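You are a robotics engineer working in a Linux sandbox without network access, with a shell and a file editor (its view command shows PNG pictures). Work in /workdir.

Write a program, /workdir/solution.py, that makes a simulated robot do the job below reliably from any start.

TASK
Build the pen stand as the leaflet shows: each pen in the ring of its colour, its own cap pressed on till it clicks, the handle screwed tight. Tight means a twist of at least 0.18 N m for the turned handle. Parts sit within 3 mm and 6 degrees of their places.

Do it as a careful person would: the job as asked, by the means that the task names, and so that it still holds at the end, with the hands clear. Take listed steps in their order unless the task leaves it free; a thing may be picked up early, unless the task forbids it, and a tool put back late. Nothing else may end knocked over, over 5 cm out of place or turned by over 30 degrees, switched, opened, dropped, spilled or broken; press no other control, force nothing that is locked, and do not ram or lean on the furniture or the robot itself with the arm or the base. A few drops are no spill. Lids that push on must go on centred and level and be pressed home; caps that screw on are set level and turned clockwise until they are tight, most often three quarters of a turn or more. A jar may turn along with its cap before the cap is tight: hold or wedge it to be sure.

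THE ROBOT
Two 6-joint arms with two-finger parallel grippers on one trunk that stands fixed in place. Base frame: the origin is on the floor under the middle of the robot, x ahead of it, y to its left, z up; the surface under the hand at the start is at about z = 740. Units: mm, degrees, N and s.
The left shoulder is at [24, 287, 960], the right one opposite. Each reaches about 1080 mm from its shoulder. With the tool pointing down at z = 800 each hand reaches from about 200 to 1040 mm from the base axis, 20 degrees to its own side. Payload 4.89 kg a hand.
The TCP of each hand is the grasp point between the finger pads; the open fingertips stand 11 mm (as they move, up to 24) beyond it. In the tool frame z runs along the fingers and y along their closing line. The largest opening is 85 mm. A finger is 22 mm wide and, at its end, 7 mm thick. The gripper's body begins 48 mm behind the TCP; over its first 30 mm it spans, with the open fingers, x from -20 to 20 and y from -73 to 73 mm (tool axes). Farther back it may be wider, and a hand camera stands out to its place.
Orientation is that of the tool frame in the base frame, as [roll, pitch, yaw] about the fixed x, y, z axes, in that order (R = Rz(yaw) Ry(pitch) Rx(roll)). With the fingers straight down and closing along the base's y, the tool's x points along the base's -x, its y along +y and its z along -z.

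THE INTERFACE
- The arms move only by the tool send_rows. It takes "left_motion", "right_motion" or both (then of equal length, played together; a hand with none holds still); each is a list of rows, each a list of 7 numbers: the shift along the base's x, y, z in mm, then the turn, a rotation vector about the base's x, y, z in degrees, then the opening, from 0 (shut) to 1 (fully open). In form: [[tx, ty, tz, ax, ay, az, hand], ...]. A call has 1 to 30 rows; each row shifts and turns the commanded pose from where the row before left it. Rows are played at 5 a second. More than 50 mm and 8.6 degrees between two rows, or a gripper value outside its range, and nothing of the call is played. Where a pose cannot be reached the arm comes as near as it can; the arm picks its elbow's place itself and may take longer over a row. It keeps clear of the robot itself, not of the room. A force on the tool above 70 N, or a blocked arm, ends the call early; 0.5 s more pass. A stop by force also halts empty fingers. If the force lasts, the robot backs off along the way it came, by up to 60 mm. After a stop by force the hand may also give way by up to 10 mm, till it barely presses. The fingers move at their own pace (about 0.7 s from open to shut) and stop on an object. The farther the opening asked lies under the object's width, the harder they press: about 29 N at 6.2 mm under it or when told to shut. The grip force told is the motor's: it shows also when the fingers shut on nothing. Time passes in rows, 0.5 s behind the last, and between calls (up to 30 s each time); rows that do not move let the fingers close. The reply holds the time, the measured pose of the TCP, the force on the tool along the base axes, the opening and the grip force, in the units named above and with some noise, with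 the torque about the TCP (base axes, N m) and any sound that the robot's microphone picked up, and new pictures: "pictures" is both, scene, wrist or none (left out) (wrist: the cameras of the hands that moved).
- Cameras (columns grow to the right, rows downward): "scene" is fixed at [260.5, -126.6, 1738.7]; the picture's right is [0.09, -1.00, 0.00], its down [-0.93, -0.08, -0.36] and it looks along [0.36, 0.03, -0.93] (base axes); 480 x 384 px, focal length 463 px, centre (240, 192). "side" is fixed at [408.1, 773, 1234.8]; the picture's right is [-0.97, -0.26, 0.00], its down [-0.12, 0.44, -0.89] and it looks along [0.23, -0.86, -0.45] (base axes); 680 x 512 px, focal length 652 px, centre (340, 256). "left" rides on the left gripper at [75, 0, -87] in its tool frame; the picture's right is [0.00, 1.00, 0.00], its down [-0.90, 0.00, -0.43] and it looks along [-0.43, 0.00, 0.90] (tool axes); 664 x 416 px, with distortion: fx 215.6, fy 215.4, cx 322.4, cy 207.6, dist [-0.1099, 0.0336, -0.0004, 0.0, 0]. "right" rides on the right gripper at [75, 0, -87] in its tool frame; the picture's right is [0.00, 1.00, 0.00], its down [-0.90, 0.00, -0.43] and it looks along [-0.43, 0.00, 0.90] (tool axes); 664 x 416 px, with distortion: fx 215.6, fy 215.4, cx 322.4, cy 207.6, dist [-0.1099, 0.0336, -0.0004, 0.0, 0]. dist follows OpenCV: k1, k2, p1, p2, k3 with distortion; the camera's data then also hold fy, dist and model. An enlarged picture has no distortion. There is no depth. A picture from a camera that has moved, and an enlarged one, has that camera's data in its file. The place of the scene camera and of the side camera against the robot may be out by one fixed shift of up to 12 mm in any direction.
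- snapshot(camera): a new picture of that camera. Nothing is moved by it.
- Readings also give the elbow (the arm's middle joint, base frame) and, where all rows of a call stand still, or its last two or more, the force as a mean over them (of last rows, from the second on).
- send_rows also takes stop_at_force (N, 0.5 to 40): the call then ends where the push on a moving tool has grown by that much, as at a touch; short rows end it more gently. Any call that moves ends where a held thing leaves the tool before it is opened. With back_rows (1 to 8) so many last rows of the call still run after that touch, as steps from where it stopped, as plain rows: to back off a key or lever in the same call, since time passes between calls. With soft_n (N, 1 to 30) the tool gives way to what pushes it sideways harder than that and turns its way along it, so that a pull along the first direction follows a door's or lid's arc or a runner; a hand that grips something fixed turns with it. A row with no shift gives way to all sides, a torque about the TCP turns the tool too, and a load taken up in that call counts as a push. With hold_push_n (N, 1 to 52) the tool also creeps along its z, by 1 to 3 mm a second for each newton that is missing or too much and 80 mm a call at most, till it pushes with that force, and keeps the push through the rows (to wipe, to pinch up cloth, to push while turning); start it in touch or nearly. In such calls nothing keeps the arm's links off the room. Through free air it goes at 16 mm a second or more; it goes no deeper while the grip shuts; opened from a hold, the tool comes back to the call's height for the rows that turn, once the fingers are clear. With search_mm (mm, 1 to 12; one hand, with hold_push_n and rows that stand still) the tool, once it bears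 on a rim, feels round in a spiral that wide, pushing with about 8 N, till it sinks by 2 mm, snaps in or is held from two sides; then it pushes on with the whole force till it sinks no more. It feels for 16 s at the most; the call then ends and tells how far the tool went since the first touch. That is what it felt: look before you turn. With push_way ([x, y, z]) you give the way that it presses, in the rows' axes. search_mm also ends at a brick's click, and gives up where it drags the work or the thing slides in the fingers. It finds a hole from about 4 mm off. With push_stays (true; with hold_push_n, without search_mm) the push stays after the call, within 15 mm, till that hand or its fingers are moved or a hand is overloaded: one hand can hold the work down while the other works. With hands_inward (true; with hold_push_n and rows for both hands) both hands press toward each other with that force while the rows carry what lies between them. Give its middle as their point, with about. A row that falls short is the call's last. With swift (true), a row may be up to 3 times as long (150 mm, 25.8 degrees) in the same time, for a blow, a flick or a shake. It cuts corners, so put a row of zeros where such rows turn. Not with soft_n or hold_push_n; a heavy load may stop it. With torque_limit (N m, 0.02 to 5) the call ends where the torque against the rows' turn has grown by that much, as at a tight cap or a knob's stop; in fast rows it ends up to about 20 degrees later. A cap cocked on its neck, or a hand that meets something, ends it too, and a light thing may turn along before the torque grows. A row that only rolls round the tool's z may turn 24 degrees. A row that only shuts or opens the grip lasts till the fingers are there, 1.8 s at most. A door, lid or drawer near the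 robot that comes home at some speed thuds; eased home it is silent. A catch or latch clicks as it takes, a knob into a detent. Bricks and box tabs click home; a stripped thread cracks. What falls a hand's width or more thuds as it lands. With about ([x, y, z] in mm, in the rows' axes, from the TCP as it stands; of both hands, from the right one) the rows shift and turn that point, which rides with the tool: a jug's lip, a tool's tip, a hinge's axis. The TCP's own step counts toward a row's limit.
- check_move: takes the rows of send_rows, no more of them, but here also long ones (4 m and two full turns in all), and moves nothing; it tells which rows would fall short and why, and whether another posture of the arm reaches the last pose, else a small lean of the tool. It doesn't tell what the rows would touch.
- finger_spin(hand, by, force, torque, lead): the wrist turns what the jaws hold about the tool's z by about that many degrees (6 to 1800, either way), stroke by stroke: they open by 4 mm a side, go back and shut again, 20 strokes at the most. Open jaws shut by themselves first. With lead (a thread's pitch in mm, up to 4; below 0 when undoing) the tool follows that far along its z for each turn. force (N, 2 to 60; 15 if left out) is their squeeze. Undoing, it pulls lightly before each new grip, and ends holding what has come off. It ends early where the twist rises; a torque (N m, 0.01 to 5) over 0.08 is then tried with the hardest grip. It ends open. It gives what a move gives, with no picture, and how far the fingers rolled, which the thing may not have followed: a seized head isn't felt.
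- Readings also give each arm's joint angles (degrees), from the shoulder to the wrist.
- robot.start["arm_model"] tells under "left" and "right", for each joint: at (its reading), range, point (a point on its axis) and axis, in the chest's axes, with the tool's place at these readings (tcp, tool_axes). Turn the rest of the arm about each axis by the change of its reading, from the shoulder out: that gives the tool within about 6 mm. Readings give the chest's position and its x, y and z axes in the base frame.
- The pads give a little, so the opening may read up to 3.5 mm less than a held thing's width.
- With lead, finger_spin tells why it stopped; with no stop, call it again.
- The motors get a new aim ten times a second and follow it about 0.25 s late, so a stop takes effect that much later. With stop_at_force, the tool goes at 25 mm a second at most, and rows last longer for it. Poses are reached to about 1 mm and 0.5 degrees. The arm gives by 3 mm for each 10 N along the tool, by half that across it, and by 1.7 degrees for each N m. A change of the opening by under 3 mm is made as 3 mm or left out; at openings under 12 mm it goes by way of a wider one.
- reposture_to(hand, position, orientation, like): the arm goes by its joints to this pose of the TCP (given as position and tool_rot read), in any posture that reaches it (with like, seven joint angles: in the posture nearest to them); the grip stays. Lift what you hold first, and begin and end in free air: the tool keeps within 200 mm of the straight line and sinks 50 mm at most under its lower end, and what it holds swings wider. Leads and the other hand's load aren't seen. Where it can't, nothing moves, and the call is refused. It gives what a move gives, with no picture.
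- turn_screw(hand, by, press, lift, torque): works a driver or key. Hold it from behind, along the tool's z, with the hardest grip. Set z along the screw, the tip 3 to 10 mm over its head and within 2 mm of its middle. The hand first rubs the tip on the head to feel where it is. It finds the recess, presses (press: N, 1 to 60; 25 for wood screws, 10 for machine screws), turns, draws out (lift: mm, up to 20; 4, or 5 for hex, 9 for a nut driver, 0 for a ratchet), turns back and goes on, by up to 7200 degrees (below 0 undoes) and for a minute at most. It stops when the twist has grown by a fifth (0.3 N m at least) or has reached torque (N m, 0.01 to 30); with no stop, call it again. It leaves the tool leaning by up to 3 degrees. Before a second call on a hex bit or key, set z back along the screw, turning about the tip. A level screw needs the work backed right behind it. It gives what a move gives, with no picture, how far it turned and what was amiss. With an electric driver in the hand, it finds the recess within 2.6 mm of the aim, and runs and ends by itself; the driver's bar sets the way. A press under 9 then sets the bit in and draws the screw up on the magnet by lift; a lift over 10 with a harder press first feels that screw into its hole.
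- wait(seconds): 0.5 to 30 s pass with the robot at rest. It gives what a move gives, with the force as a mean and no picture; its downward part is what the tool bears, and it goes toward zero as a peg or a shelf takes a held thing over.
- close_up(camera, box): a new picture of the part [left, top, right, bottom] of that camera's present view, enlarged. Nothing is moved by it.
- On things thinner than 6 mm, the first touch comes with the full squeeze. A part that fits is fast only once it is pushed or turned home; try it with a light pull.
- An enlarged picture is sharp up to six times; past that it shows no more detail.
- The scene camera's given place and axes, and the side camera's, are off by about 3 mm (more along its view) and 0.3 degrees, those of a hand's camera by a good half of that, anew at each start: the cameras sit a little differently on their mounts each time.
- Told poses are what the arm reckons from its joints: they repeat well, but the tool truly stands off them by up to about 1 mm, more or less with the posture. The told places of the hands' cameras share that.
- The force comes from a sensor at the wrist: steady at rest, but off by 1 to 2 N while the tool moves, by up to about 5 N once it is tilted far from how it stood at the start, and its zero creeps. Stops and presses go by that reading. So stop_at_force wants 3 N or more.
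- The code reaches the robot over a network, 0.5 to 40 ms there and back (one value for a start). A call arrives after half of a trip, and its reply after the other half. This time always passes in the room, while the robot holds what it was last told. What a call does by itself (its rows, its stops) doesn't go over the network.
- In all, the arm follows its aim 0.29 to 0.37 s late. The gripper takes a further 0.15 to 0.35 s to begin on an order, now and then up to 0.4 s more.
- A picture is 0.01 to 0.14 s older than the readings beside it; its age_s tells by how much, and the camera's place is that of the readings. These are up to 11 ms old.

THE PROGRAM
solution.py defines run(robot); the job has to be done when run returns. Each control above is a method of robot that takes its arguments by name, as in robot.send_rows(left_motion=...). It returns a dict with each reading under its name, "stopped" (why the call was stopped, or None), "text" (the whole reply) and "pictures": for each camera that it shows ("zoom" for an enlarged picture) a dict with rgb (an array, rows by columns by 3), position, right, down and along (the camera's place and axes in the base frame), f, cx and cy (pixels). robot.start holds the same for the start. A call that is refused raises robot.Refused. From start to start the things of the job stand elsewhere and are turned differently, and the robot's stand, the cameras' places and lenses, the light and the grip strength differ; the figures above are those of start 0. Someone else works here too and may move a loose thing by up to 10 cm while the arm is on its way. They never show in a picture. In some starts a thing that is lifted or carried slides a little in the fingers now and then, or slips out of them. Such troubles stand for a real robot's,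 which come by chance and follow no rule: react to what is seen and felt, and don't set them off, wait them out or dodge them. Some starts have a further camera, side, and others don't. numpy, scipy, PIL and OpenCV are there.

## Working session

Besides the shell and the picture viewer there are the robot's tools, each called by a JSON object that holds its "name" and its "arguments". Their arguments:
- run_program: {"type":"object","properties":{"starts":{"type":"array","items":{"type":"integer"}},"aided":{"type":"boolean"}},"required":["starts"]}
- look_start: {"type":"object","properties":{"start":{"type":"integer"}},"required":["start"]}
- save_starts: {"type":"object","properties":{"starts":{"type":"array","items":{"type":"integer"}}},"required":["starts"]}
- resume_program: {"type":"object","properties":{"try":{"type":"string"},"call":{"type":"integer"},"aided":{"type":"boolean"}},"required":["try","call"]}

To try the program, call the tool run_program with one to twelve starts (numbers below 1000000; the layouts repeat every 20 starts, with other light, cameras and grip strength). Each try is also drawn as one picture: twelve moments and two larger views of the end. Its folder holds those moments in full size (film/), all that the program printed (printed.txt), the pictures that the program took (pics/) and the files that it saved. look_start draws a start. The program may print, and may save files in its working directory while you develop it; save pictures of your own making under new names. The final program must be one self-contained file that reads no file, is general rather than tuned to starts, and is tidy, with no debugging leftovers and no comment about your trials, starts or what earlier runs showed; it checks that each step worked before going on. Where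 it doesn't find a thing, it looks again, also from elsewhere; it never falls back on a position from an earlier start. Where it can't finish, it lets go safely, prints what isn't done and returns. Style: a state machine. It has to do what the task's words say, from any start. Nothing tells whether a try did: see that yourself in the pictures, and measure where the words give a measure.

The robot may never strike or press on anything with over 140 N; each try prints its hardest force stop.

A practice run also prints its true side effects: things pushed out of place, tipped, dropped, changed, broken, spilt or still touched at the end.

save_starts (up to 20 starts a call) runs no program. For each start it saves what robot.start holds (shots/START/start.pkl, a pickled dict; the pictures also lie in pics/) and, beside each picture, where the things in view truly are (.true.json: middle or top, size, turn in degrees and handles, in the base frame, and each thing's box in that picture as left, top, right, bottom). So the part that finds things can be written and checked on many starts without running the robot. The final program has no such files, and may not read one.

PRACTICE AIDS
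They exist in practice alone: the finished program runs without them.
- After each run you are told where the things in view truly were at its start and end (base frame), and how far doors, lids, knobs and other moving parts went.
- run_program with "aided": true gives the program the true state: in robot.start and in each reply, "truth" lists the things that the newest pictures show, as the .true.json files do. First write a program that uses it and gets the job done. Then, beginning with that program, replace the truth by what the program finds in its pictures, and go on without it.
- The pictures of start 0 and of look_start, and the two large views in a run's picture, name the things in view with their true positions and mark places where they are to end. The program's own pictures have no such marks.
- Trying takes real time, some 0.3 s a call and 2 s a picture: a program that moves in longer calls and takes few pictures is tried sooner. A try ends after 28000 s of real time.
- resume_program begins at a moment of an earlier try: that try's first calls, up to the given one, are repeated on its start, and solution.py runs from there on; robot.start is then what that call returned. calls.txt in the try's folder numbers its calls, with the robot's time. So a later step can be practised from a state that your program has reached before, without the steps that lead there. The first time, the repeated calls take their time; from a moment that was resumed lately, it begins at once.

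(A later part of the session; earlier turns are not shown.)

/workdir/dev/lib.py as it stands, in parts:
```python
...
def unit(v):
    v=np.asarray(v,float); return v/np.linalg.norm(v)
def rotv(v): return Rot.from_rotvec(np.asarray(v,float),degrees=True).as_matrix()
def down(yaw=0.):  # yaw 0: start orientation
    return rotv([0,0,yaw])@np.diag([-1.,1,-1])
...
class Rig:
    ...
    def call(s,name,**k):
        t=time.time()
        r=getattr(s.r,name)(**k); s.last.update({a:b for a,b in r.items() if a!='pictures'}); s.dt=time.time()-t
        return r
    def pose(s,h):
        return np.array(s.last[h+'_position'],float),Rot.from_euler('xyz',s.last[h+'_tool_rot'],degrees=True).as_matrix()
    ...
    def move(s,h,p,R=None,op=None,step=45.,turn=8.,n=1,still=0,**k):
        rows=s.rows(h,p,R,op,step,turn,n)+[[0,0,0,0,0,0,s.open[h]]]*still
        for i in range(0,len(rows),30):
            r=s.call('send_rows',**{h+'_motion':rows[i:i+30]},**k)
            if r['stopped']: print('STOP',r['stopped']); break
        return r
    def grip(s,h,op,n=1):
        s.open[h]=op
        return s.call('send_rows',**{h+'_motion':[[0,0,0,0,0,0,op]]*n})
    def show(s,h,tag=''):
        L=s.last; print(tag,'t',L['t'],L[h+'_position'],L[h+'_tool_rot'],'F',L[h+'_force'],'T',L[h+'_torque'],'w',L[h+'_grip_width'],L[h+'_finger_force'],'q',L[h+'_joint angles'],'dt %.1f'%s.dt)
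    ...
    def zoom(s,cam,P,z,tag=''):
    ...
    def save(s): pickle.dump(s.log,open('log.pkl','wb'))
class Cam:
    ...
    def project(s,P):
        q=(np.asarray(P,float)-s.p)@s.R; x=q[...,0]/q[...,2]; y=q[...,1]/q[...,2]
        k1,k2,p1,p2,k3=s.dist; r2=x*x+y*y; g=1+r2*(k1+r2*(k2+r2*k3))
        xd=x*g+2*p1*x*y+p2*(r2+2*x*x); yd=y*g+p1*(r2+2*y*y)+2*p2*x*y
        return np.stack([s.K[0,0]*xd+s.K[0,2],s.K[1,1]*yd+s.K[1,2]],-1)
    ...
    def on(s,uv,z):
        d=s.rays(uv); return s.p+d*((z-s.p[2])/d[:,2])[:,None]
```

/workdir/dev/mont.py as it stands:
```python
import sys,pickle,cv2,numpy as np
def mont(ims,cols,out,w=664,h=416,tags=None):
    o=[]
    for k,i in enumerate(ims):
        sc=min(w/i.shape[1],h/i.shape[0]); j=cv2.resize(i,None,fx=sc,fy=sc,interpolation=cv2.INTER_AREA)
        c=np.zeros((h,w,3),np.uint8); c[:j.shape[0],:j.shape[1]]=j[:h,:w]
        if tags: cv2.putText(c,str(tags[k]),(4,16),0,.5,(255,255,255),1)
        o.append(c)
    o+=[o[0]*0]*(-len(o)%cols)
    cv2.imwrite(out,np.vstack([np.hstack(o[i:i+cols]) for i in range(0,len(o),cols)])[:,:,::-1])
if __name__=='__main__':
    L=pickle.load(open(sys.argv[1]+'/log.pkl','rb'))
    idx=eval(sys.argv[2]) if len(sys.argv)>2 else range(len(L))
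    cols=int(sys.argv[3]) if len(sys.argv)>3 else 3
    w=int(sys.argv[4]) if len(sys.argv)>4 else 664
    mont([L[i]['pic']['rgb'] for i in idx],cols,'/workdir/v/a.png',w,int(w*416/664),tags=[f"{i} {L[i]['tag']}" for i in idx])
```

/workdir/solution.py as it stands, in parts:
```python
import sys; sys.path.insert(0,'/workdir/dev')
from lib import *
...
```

{"name": "run_program", "arguments": {"starts": [0]}}

```text
start 0: the program ran to its end; ended at 41 s after 31 calls; force stops 0; side effects: none; picture: runs/004_start0/film.png
truly, at the start (base frame, mm): wooden sleeve middle [686.0, 106.0, 771.0], turned 100.0 degrees; clear guide disc middle [756.0, 290.0, 761.0], turned 4.0 degrees; red paint pen middle [595.0, 139.0, 812.0], turned -90.0 degrees; orange paint pen middle [775.0, 115.0, 812.0], turned -90.0 degrees; yellow paint pen middle [595.0, 280.0, 812.0], turned -90.0 degrees; green paint pen middle [720.0, 115.0, 812.0], turned -90.0 degrees; blue paint pen middle [595.0, 186.0, 812.0], turned -90.0 degrees; purple paint pen middle [595.0, 92.0, 812.0], turned -90.0 degrees; pink paint pen middle [595.0, 233.0, 812.0], turned -90.0 degrees; red pen cap middle [741.0, -145.0, 759.0], turned 22.0 degrees; orange pen cap middle [487.0, -151.0, 748.0], turned 157.0 degrees; yellow pen cap middle [638.0, -141.0, 759.0], turned 27.0 degrees; green pen cap middle [587.0, -398.0, 748.0], turned -38.0 degrees; blue pen cap middle [636.0, -301.0, 759.0], turned -117.0 degrees; purple pen cap middle [688.0, -295.0, 759.0], turned -103.0 degrees; pink pen cap middle [775.0, -326.0, 759.0], turned -38.0 degrees
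truly, at the end (base frame, mm): wooden sleeve middle [686.0, 106.0, 771.0], turned 100.0 degrees; clear guide disc middle [756.0, 290.0, 761.0], turned 4.0 degrees; red paint pen middle [595.0, 139.0, 812.0], turned -90.0 degrees; orange paint pen middle [775.0, 115.0, 812.0], turned -90.0 degrees; yellow paint pen middle [595.0, 280.0, 812.0], turned -90.0 degrees; green paint pen middle [720.0, 115.0, 812.0], turned -90.0 degrees; blue paint pen middle [595.0, 186.0, 812.0], turned -90.0 degrees; purple paint pen middle [595.0, 92.0, 812.0], turned -90.0 degrees; pink paint pen middle [595.0, 233.0, 812.0], turned -90.0 degrees; red pen cap middle [741.0, -145.0, 759.0], turned 22.0 degrees; orange pen cap middle [487.0, -151.0, 748.0], turned 157.0 degrees; yellow pen cap middle [638.0, -141.0, 759.0], turned 27.0 degrees; green pen cap middle [587.0, -398.0, 748.0], turned -38.0 degrees; blue pen cap middle [636.0, -301.0, 759.0], turned -117.0 degrees; purple pen cap middle [688.0, -295.0, 759.0], turned -103.0 degrees; pink pen cap middle [775.0, -326.0, 759.0], turned -38.0 degrees
, 90.0, -8.4]
left_elbow: [4.8, 405.1, 1381.1]
right_position: [680.3, -0.7, 914.1]
right_tool_rot: [-180.0, 0.0, -180.0]
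right_force: [0.0, -0.2, 0.0]
right_torque: [0.02, 0.0, 0.0]
right_grip_width: 85.3
right_finger_force: 0.1
right_joint angles: [23.7, 39.1, 0.0, 70.8, 109.9, 90.0, 23.7]
right_elbow: [303.1, -306.1, 1290.0]
right joints allow a turn about the tool's z of: [150.0, -190.0]
chest position: [0.0, -0.2, 960.2]
chest axes: [[1.0, 0.0, 0.0], [0.0, 1.0, 0.0], [0.0, 0.0, 1.0]]
 t 5.5 [680.3, -0.7, 914.1] [-180.0, 0.0, -180.0] F [0.0, -0.2, 0.0] T [0.02, 0.0, 0.0] w 85.3 0.1 q [23.7, 39.1, 0.0, 70.8, 109.9, 90.0, 23.7] dt 0.6
 t 5.5 [680.3, -0.7, 914.1] [-180.0, 0.0, -180.0] F [0.0, -0.2, 0.0] T [0.02, 0.0, 0.0] w 85.3 0.1 q [23.7, 39.1, 0.0, 70.8, 109.9, 90.0, 23.7] dt 0.4
 t 8.8 [645.1, 35.5, 913.6] [-179.9, 0.0, -89.9] F [0.6, -0.7, 0.0] T [0.1, 0.08, -0.01] w 85.3 0.0 q [27.5, 38.1, 0.0, 72.6, 110.8, 90.0, -62.6] dt 0.7
 t 8.8 [645.1, 35.5, 913.6] [-179.9, 0.0, -89.9] F [0.6, -0.7, 0.0] T [0.1, 0.08, -0.01] w 85.3 0.0 q [27.5, 38.1, 0.0, 72.6, 110.8, 90.0, -62.6] dt 0.5
 t 8.8 [645.1, 35.5, 913.6] [-179.9, 0.0, -89.9] F [0.6, -0.7, 0.0] T [0.1, 0.08, -0.01] w 85.3 0.0 q [27.5, 38.1, 0.0, 72.6, 110.8, 90.0, -62.6] dt 0.4
 t 13.5 [644.5, -6.7, 914.0] [179.6, -0.3, 19.9] F [0.2, -0.2, 0.0] T [0.04, 0.04, 0.01] w 85.3 0.1 q [24.6, 34.7, 0.0, 78.4, 113.4, 90.5, -175.2] dt 1.0
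 t 13.5 [644.5, -6.7, 914.0] [179.6, -0.3, 19.9] F [0.2, -0.2, 0.0] T [0.04, 0.04, 0.01] w 85.3 0.1 q [24.6, 34.7, 0.0, 78.4, 113.4, 90.5, -175.2] dt 0.6
 t 13.5 [644.5, -6.7, 914.0] [179.6, -0.3, 19.9] F [0.2, -0.2, 0.0] T [0.04, 0.04, 0.01] w 85.3 0.1 q [24.6, 34.7, 0.0, 78.4, 113.4, 90.5, -175.2] dt 0.4
 t 19.0 [644.6, -109.7, 850.5] [179.9, 44.6, -89.9] F [-0.1, -1.3, 1.8] T [-0.03, -0.02, -0.01] w 85.3 0.1 q [0.6, 32.6, 0.0, 106.3, 139.4, 45.4, -89.4] dt 0.5
 t 24.3 [699.8, -215.8, 828.6] [179.8, -0.3, 180.0] F [-0.2, 0.1, 0.1] T [-0.02, -0.04, 0.0] w 85.3 0.1 q [6.1, 35.4, 0.0, 91.6, 126.6, 89.8, 6.1] dt 0.8
 t 27.5 [700.2, -214.7, 829.8] [180.0, 0.3, -89.8] F [0.2, -0.1, -0.4] T [0.01, 0.01, 0.0] w 85.3 0.2 q [6.2, 35.2, 0.0, 91.7, 126.9, 89.7, -84.0] dt 0.7
 t 31.9 [549.7, 120.2, 949.6] [180.0, 0.1, -180.0] F [-0.4, 0.1, 0.2] T [-0.01, -0.05, 0.0] w 21.3 0.1 q [18.0, 14.9, 0.0, 102.3, 117.3, 90.0, 18.0] dt 0.7
 t 35.0 [549.6, 120.3, 949.6] [-180.0, -0.1, -90.1] F [-0.1, 0.3, 0.6] T [-0.04, -0.01, 0.01] w 21.3 0.1 q [18.0, 14.9, 0.0, 102.3, 117.3, 89.9, 107.9] dt 0.8
```

```bash
cd /workdir; python3 dev/mont.py runs/004_start0 "[0,1,3,7,8,9,10,11,12,13,14,15]"
```

```text
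(no output)
```

View /workdir/v/a.png

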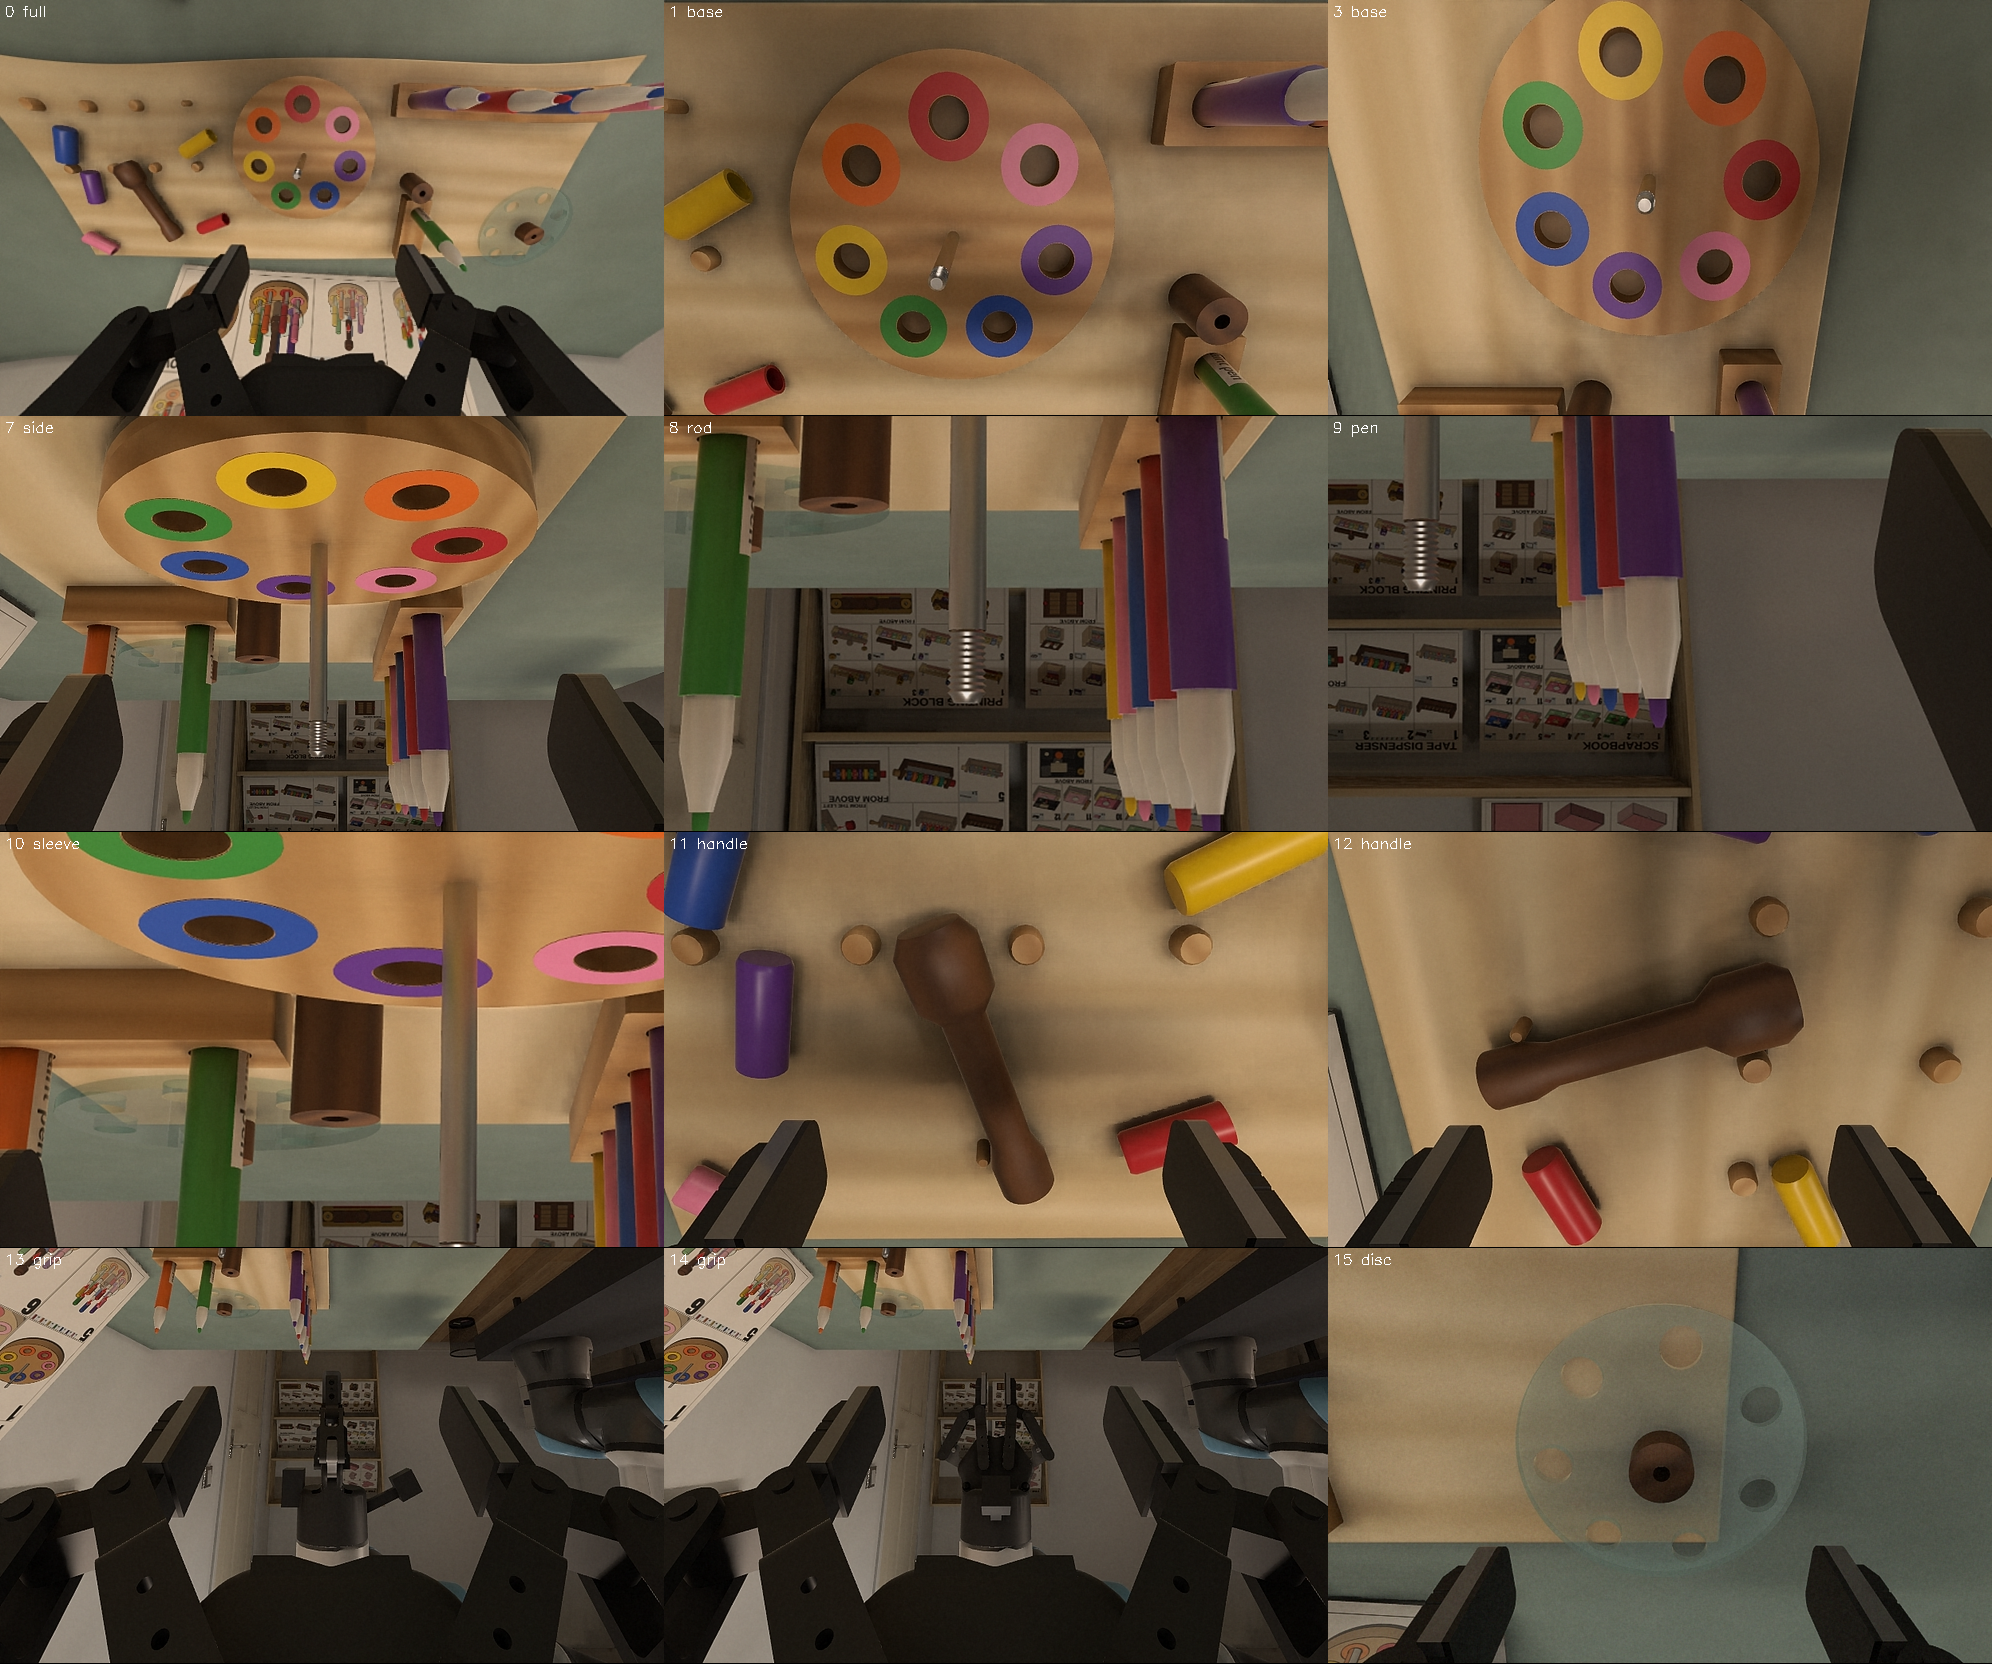

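```bash
cd /workdir; cat > dev/rect.py <<'EOF'
import sys; sys.path.insert(0,'/workdir/dev')
from lib import *
def rect(pic,o,ex,ey,xr,yr,s=4,grid=10,gain=1.,gamma=1):
    c=Cam(pic) if isinstance(pic,dict) else pic
    xs=np.arange(xr[0]*s,xr[1]*s)/s; ys=np.arange(yr[1]*s,yr[0]*s,-1)/s
    P=np.array(o,float)+xs[None,:,None]*np.array(ex,float)+ys[:,None,None]*np.array(ey,float)
    uv=c.project(P).astype(np.float32)
    im=cv2.remap(c.rgb,uv[...,0]-.5,uv[...,1]-.5,cv2.INTER_LINEAR)
    im=np.clip(255*(im/255.*gain)**gamma,0,255).astype(np.uint8)
    if grid:
        o2=im.copy()
        for x in range(int(np.ceil(xr[0]/grid))*grid,xr[1],grid):
            cv2.line(o2,(int((x-xr[0])*s),0),(int((x-xr[0])*s),len(ys)),(255,255,255),1)
        for y in range(int(np.ceil(yr[0]/grid))*grid,yr[1],grid):
            cv2.line(o2,(0,int((yr[1]-y)*s)),(len(xs),int((yr[1]-y)*s)),(255,255,255),1)
        im=cv2.addWeighted(im,.75,o2,.25,0)
        for x in range(int(np.ceil(xr[0]/grid/2))*grid*2,xr[1],grid*2): cv2.putText(im,str(x),(int((x-xr[0])*s)+1,10),0,.35,(255,255,0),1)
        for y in range(int(np.ceil(yr[0]/grid))*grid,yr[1],grid): cv2.putText(im,str(y),(0,int((yr[1]-y)*s)-1),0,.35,(255,255,0),1)
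    return im
def side(ims,out='/workdir/v/a.png'):
    h=max(i.shape[0] for i in ims)
    cv2.imwrite(out,np.hstack([np.pad(i,((0,h-i.shape[0]),(0,4),(0,0))) for i in ims])[:,:,::-1])
EOF
cat > dev/t.py <<'EOF'
from rect import *
L=pickle.load(open('/workdir/runs/004_start0/log.pkl','rb'))
for l in L: print(l['tag'],np.round(l['box'] or 0),l['pic']['f'],l['pic']['cx'],l['pic']['cy'],l['pic']['rgb'].shape,l['pic']['position'])
# ring centres
from scipy.optimize import least_squares
res=[]
for i in (1,3,5,7):
    c=Cam(L[i]['pic']); hsv=cv2.cvtColor(cv2.GaussianBlur(c.rgb,(0,0),1),cv2.COLOR_RGB2HSV)
    m=((hsv[...,0]>45)&(hsv[...,0]<75)&(hsv[...,1]>110)&(hsv[...,2]>50)).astype(np.uint8)
    cs,_=cv2.findContours(m,cv2.RETR_LIST,cv2.CHAIN_APPROX_NONE)
    for k in cs:
        if len(k)>60:
            e=cv2.fitEllipse(k); print(i,np.round(e[0],1),np.round(e[1],1),[np.round(c.on([e[0]],z)[0],1) for z in (765,770,775)])
a=rect(L[1]['pic'],[645,0,769],[1,0,0],[0,1,0],(-80,80),(-80,80),4)
b=rect(L[7]['pic'],[645,0,740],[1,0,0],[0,0,1],(-30,30),(0,150),5)
c=rect(L[8]['pic'],[595,92,740],[1,0,0],[0,0,1],(-20,20),(0,150),5)
d=rect(L[13]['pic'],[549.7,120.2,949.6],[1,0,0],[0,0,1],(-110,70),(-30,200),3,gain=2,gamma=.7)
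side([a,b,c,d])
EOF
cd dev; python3 t.py
```

```text
full 0 215.6 322.4 207.6 (416, 664, 3) [ 6.0560e+02 -9.0000e-01  1.0023e+03]
base [185.  61. 461. 234.] 478.7 330.4 353.0 (415, 664, 3) [ 6.0560e+02 -9.0000e-01  1.0023e+03]
full 0 215.6 322.4 207.6 (416, 664, 3) [ 645.4  -39.8 1001.6]
base [184.  61. 461. 234.] 476.9 331.7 352.5 (415, 664, 3) [ 645.5  -39.8 1001.6]
full 0 215.6 322.4 207.6 (416, 664, 3) [ 714.7   19.5 1002.3]
base [178.  91. 454. 265.] 481.0 348.1 279.4 (415, 664, 3) [ 714.7   19.5 1002.2]
side 0 215.6 322.4 207.6 (416, 664, 3) [ 645.  -224.6  860.5]
side [211. 157. 432. 296.] 616.3 334.7 149.7 (415, 664, 3) [ 645.  -224.7  860.4]
rod [266. 225. 377. 294.] 1253.4 337.6 -101.2 (415, 664, 3) [ 644.9 -224.6  860.4]
pen [302. 243. 412. 312.] 1214.4 127.3 -200.5 (415, 664, 3) [ 644.8 -224.5  860.5]
sleeve [240. 191. 351. 261.] 1249.3 492.6 98.0 (415, 664, 3) [ 644.8 -224.5  860.4]
handle [185. 123. 461. 296.] 487.0 330.4 202.5 (415, 664, 3) [ 625.6 -215.9  917.3]
handle [184. 121. 461. 294.] 487.0 331.7 207.4 (415, 664, 3) [ 700.8 -290.2  917.6]
grip [116. 156. 531. 416.] 315.3 330.1 82.3 (415, 664, 3) [ 550.  -264.8 1010.2]
grip [116. 156. 531. 416.] 315.3 330.1 82.3 (415, 664, 3) [ 550.  -264.7 1010.2]
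disc [172. 102. 474. 291.] 441.6 330.5 232.2 (415, 664, 3) [681.8 289.7 938.6]
disc [172. 101. 473. 290.] 441.9 331.7 234.6 (415, 664, 3) [756.6 215.6 938. ]
1 [583.9 404.3] [16.7 42.3] [array([751.4, 146. , 765. ]), array([748.3, 142.9, 770. ]), array([745.2, 139.8, 775. ])]
1 [249.1 326.7] [34.  38.1] [array([702.7, -44.2, 765. ]), array([700.7, -43.3, 770. ]), array([698.6, -42.4, 775. ])]
1 [249.2 325.9] [57.6 64.5] [array([702.3, -44.1, 765. ]), array([700.2, -43.2, 770. ]), array([698.2, -42.3, 775. ])]
3 [213.5 125. ] [66.5 82.5] [array([698.4, -39.5, 765. ]), array([697.3, -39.5, 770. ]), array([696.2, -39.5, 775. ])]
5 [453.8 152.8] [40.6 43.8] [array([691.3, -45. , 765. ]), array([691.8, -43.7, 770. ]), array([692.3, -42.3, 775. ])]
5 [454.4 152.4] [66.  74.1] [array([691.6, -45.3, 765. ]), array([692.1, -43.9, 770. ]), array([692.6, -42.5, 775. ])]
7 [193.1 298.4] [29.1 99.9] [array([840.6, 654.5, 765. ]), array([830.3, 608.5, 770. ]), array([820.1, 562.4, 775. ])]
7 [178.7 105.3] [23.1 57.7] [array([703.9,  -9.2, 765. ]), array([700.8, -20.5, 770. ]), array([697.7, -31.8, 775. ])]
7 [178.  103.7] [ 38.3 104.3] [array([703.8, -10.7, 765. ]), array([700.7, -21.9, 770. ]), array([697.6, -33.1, 775. ])]
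```

View /workdir/v/a.png

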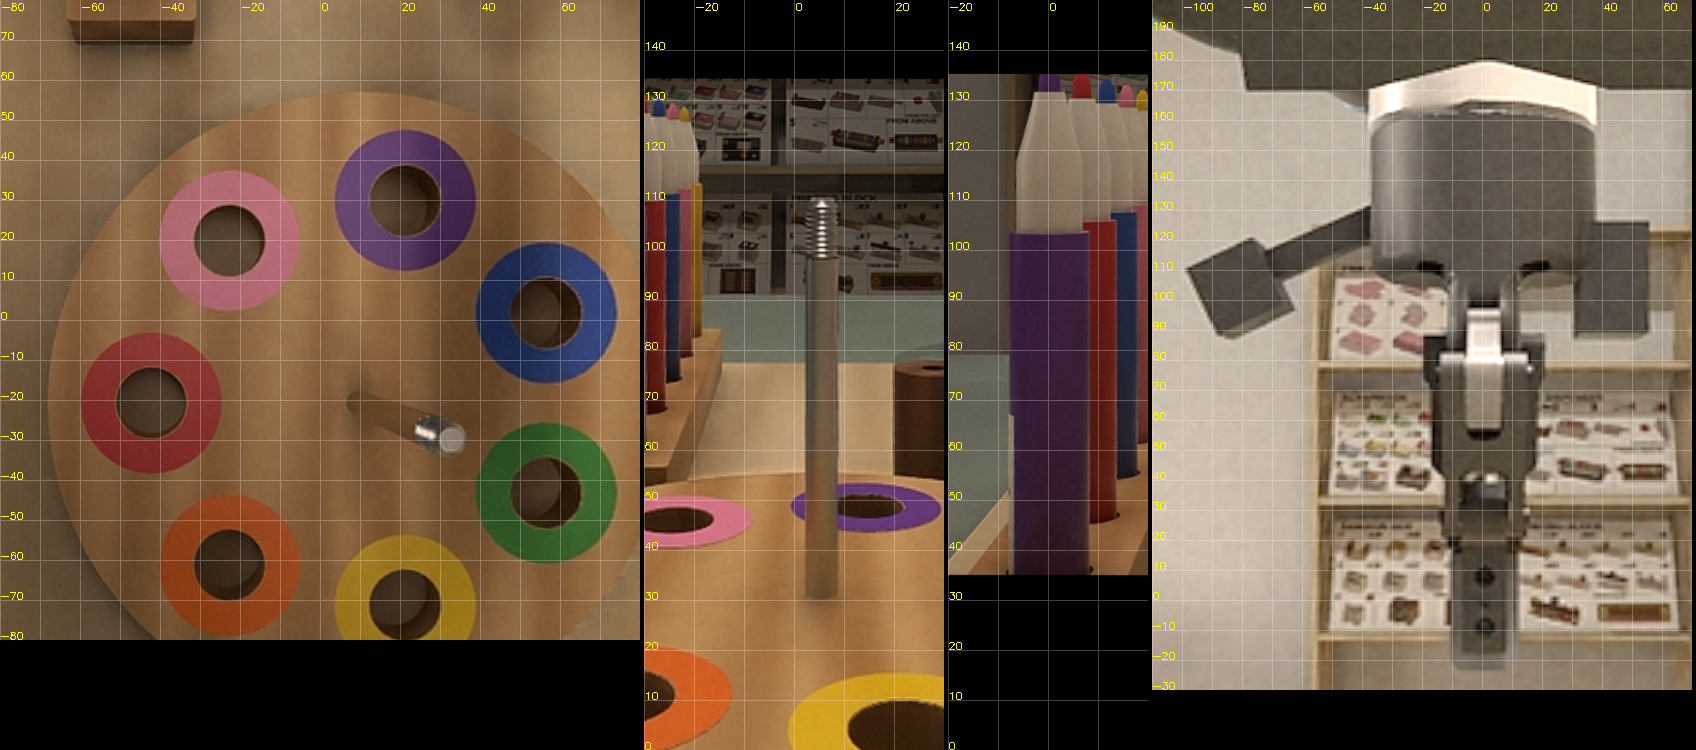

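```bash
cd /workdir; cat > dev/t.py <<'EOF'
from rect import *
from scipy.optimize import least_squares
L=pickle.load(open('/workdir/runs/004_start0/log.pkl','rb'))
def sample(c,P):
    uv=c.project(P).astype(np.float32)
    return cv2.remap(c.rgb.astype(np.float32),uv[...,0]-.5,uv[...,1]-.5,cv2.INTER_LINEAR,borderValue=(np.nan,)*3)
def circle(c,C,r0,w):
    a=np.linspace(0,2*np.pi,64,endpoint=False); d=np.column_stack([np.cos(a),np.sin(a),0*a]); r=np.linspace(r0-w,r0+w,61)
    p=sample(c,C+d[:,None]*r[None,:,None]); ok=np.isfinite(p).all((1,2))
    g=np.linalg.norm(np.diff(cv2.GaussianBlur(np.nan_to_num(p),(5,1),0),axis=1),axis=2)
    k=g.argmax(1); rm=(r[1:]+r[:-1])/2
    wt=np.where(abs(np.arange(60)[None]-k[:,None])<8,g**2,0); re=(wt*rm).sum(1)/(wt.sum(1)+1e-9)
    if ok.sum()<40: return None
    s=least_squares(lambda x:(np.linalg.norm(d[ok,:2]*re[ok,None]-x[:2],axis=1)-x[2]),[0,0,r0],loss='cauchy',f_scale=.1)
    return C+[*s.x[:2],0],s.x[2],np.median(abs(s.fun))
x=np.r_[650,-20,777,0,50,np.zeros(6)]
def cam(i,x):
    c=Cam(L[i]['pic']); Rt=c.R@np.linalg.inv(np.array([[0,1,0],[-.903,0,-.43],[-.43,0,.903]]).T)
    c.p=c.p+c.R@x[5:8]; c.R=c.R@rotv(x[8:11]); return c
def holes(x):
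    a=np.radians(180+x[3]+np.arange(7)*360/7); return x[:3]+x[4]*np.column_stack([np.cos(a),np.sin(a),0*a])
for it in range(4):
    obs=[];rs=[]
    for i in (1,3,5,7):
        c=cam(i,x)
        for k,h in enumerate(holes(x)):
            o=circle(c,h,17,3.5 if it<2 else 1.5)
            if o: obs.append((i,k,c.project(o[0]))); rs.append((o[1],circle(c,o[0],8.5,1.5)[1],o[2]))
    def f(x):
        H=holes(x); cs={i:cam(i,x) for i in (1,3,5,7)}
        return np.r_[np.concatenate([cs[i].project(H[k])-u for i,k,u in obs])/.2,x[5:8]/2,x[8:]/.2]
    s=least_squares(f,x,loss='soft_l1'); x=s.x
    print(np.round(x,2),len(obs),np.round(np.std(s.fun[:-6])*.2,2),np.round(np.median(rs,0),2))
print(np.round(np.sqrt(np.diag(np.linalg.inv(s.jac.T@s.jac))),2))
np.save('x0.npy',x)
B=x[:3]
b=rect(cam(7,x),[B[0],B[1],740],[1,0,0],[0,0,1],(-20,20),(20,130),8,5)
c=rect(cam(9,x),[595,92,740],[1,0,0],[0,0,1],(-20,20),(50,145),8,5)
h=rect(cam(11,x),[700,-215,762],unit([0.97,0.27,0]),unit([-.27,.97,0]),(-70,80),(-30,40),5,5)
h=np.vstack([h,rect(cam(12,x),[700,-215,762],unit([0.97,0.27,0]),unit([-.27,.97,0]),(-70,80),(-30,40),5,5)])
d=rect(L[14]['pic'],[549.7,120.2,949.6],[1,0,0],[0,0,1],(-80,80),(-30,200),3,gain=2,gamma=.7)
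side([b,c,h,d])
EOF
cd dev; python3 t.py
```

```text
[ 6.4987e+02 -1.9790e+01  7.7170e+02 -1.4000e-01  4.9990e+01 -2.3000e-01
 -6.0300e+00  3.7100e+00 -2.6000e-01  5.0000e-02  1.7000e-01] 28 1.09 [16.98  8.54  0.04]
[ 6.4985e+02 -1.9720e+01  7.7267e+02 -1.8000e-01  4.9910e+01  1.0000e-01
 -1.0230e+01  2.5800e+00 -1.3700e+00 -3.0000e-02  2.0000e-01] 28 1.02 [16.97  8.5   0.04]
[ 6.4987e+02 -1.9710e+01  7.7294e+02 -1.4000e-01  4.9860e+01 -3.2000e-01
 -1.0580e+01  2.5200e+00 -1.4700e+00  8.0000e-02  1.7000e-01] 28 0.51 [16.97  8.49  0.07]
[ 6.4996e+02 -1.9710e+01  7.7341e+02  3.0000e-02  4.9850e+01 -1.2500e+00
 -1.0110e+01  2.1300e+00 -1.4100e+00  3.3000e-01  7.0000e-02] 28 0.56 [16.96  8.47  0.07]
[0.05 0.08 0.35 0.1  0.16 0.56 0.67 0.96 0.14 0.15 0.06]
```

View /workdir/v/a.png

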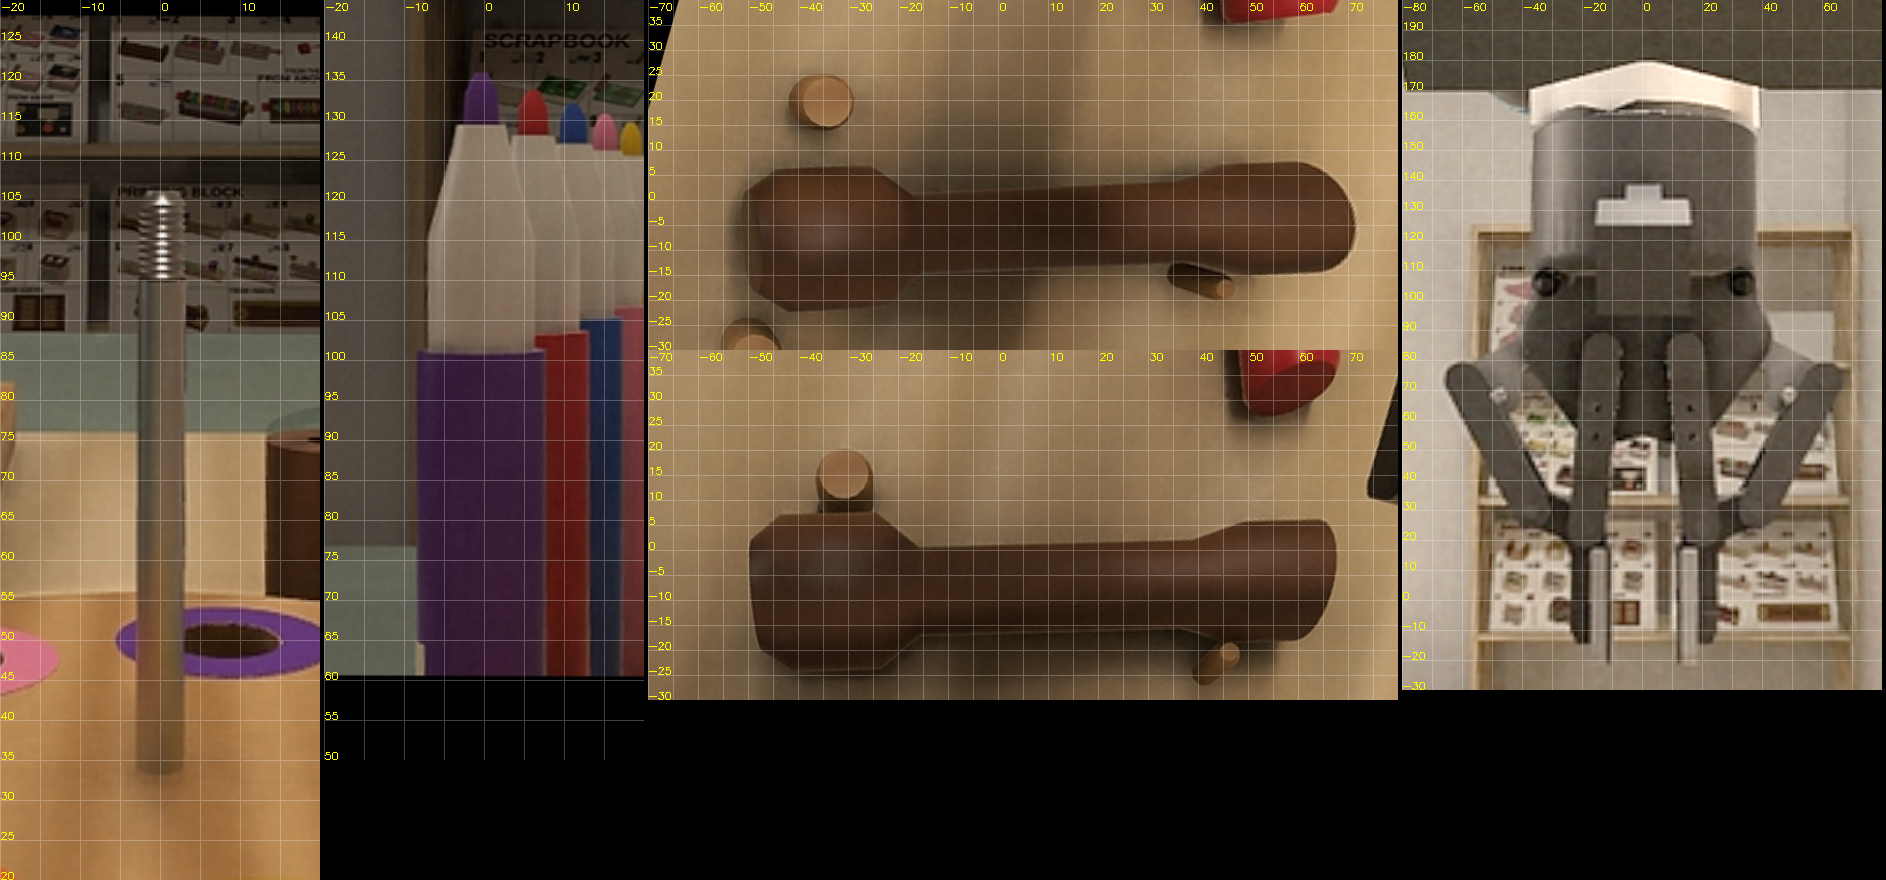

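```bash
cd /workdir; cat > solution.py <<'EOF'
import sys; sys.path.insert(0,'/workdir/dev')
from lib import *
def run(robot):
    g=Rig(robot)
    T={t['name']:t for t in robot.start['truth']}
    B=np.array(T['purple paint pen']['centre'])+[55,-112,-40]
    for h,o,park in (('right','left',[500,400,1050]),('left','right',[500,-400,1050])):
        g.move(o,park,down())
        for yaw,off in ((0,[40,0,-220]),(80,[40,0,-220]),(140 if h=='right' else -140,[40,0,-220]),(0,[90,0,-220]),(-80,[40,0,-220]),(0,[-20,0,-220]),(0,[60,0,-320]),(0,[40,60,-220])):
            R=down(yaw)
            g.move(h,B+R@off-R@[75,0,-87],R,still=2); g.show(h)
            g.zoom(h,B,2.5,f'{h} {yaw} {off}')
        g.call('wait',seconds=1); g.show(h)
        g.zoom(h,B,2.5,f'{h} {yaw} {off}')
        p,R=g.pose(h)
        g.zoom(h,p+R@[0,0,10],2.5,'fingers')
        g.grip(h,.25,3); g.zoom(h,p+R@[0,0,10],5,'fingers'); g.show(h)
        g.grip(h,1)
    g.save()
EOF
```

```text
(no output)
```

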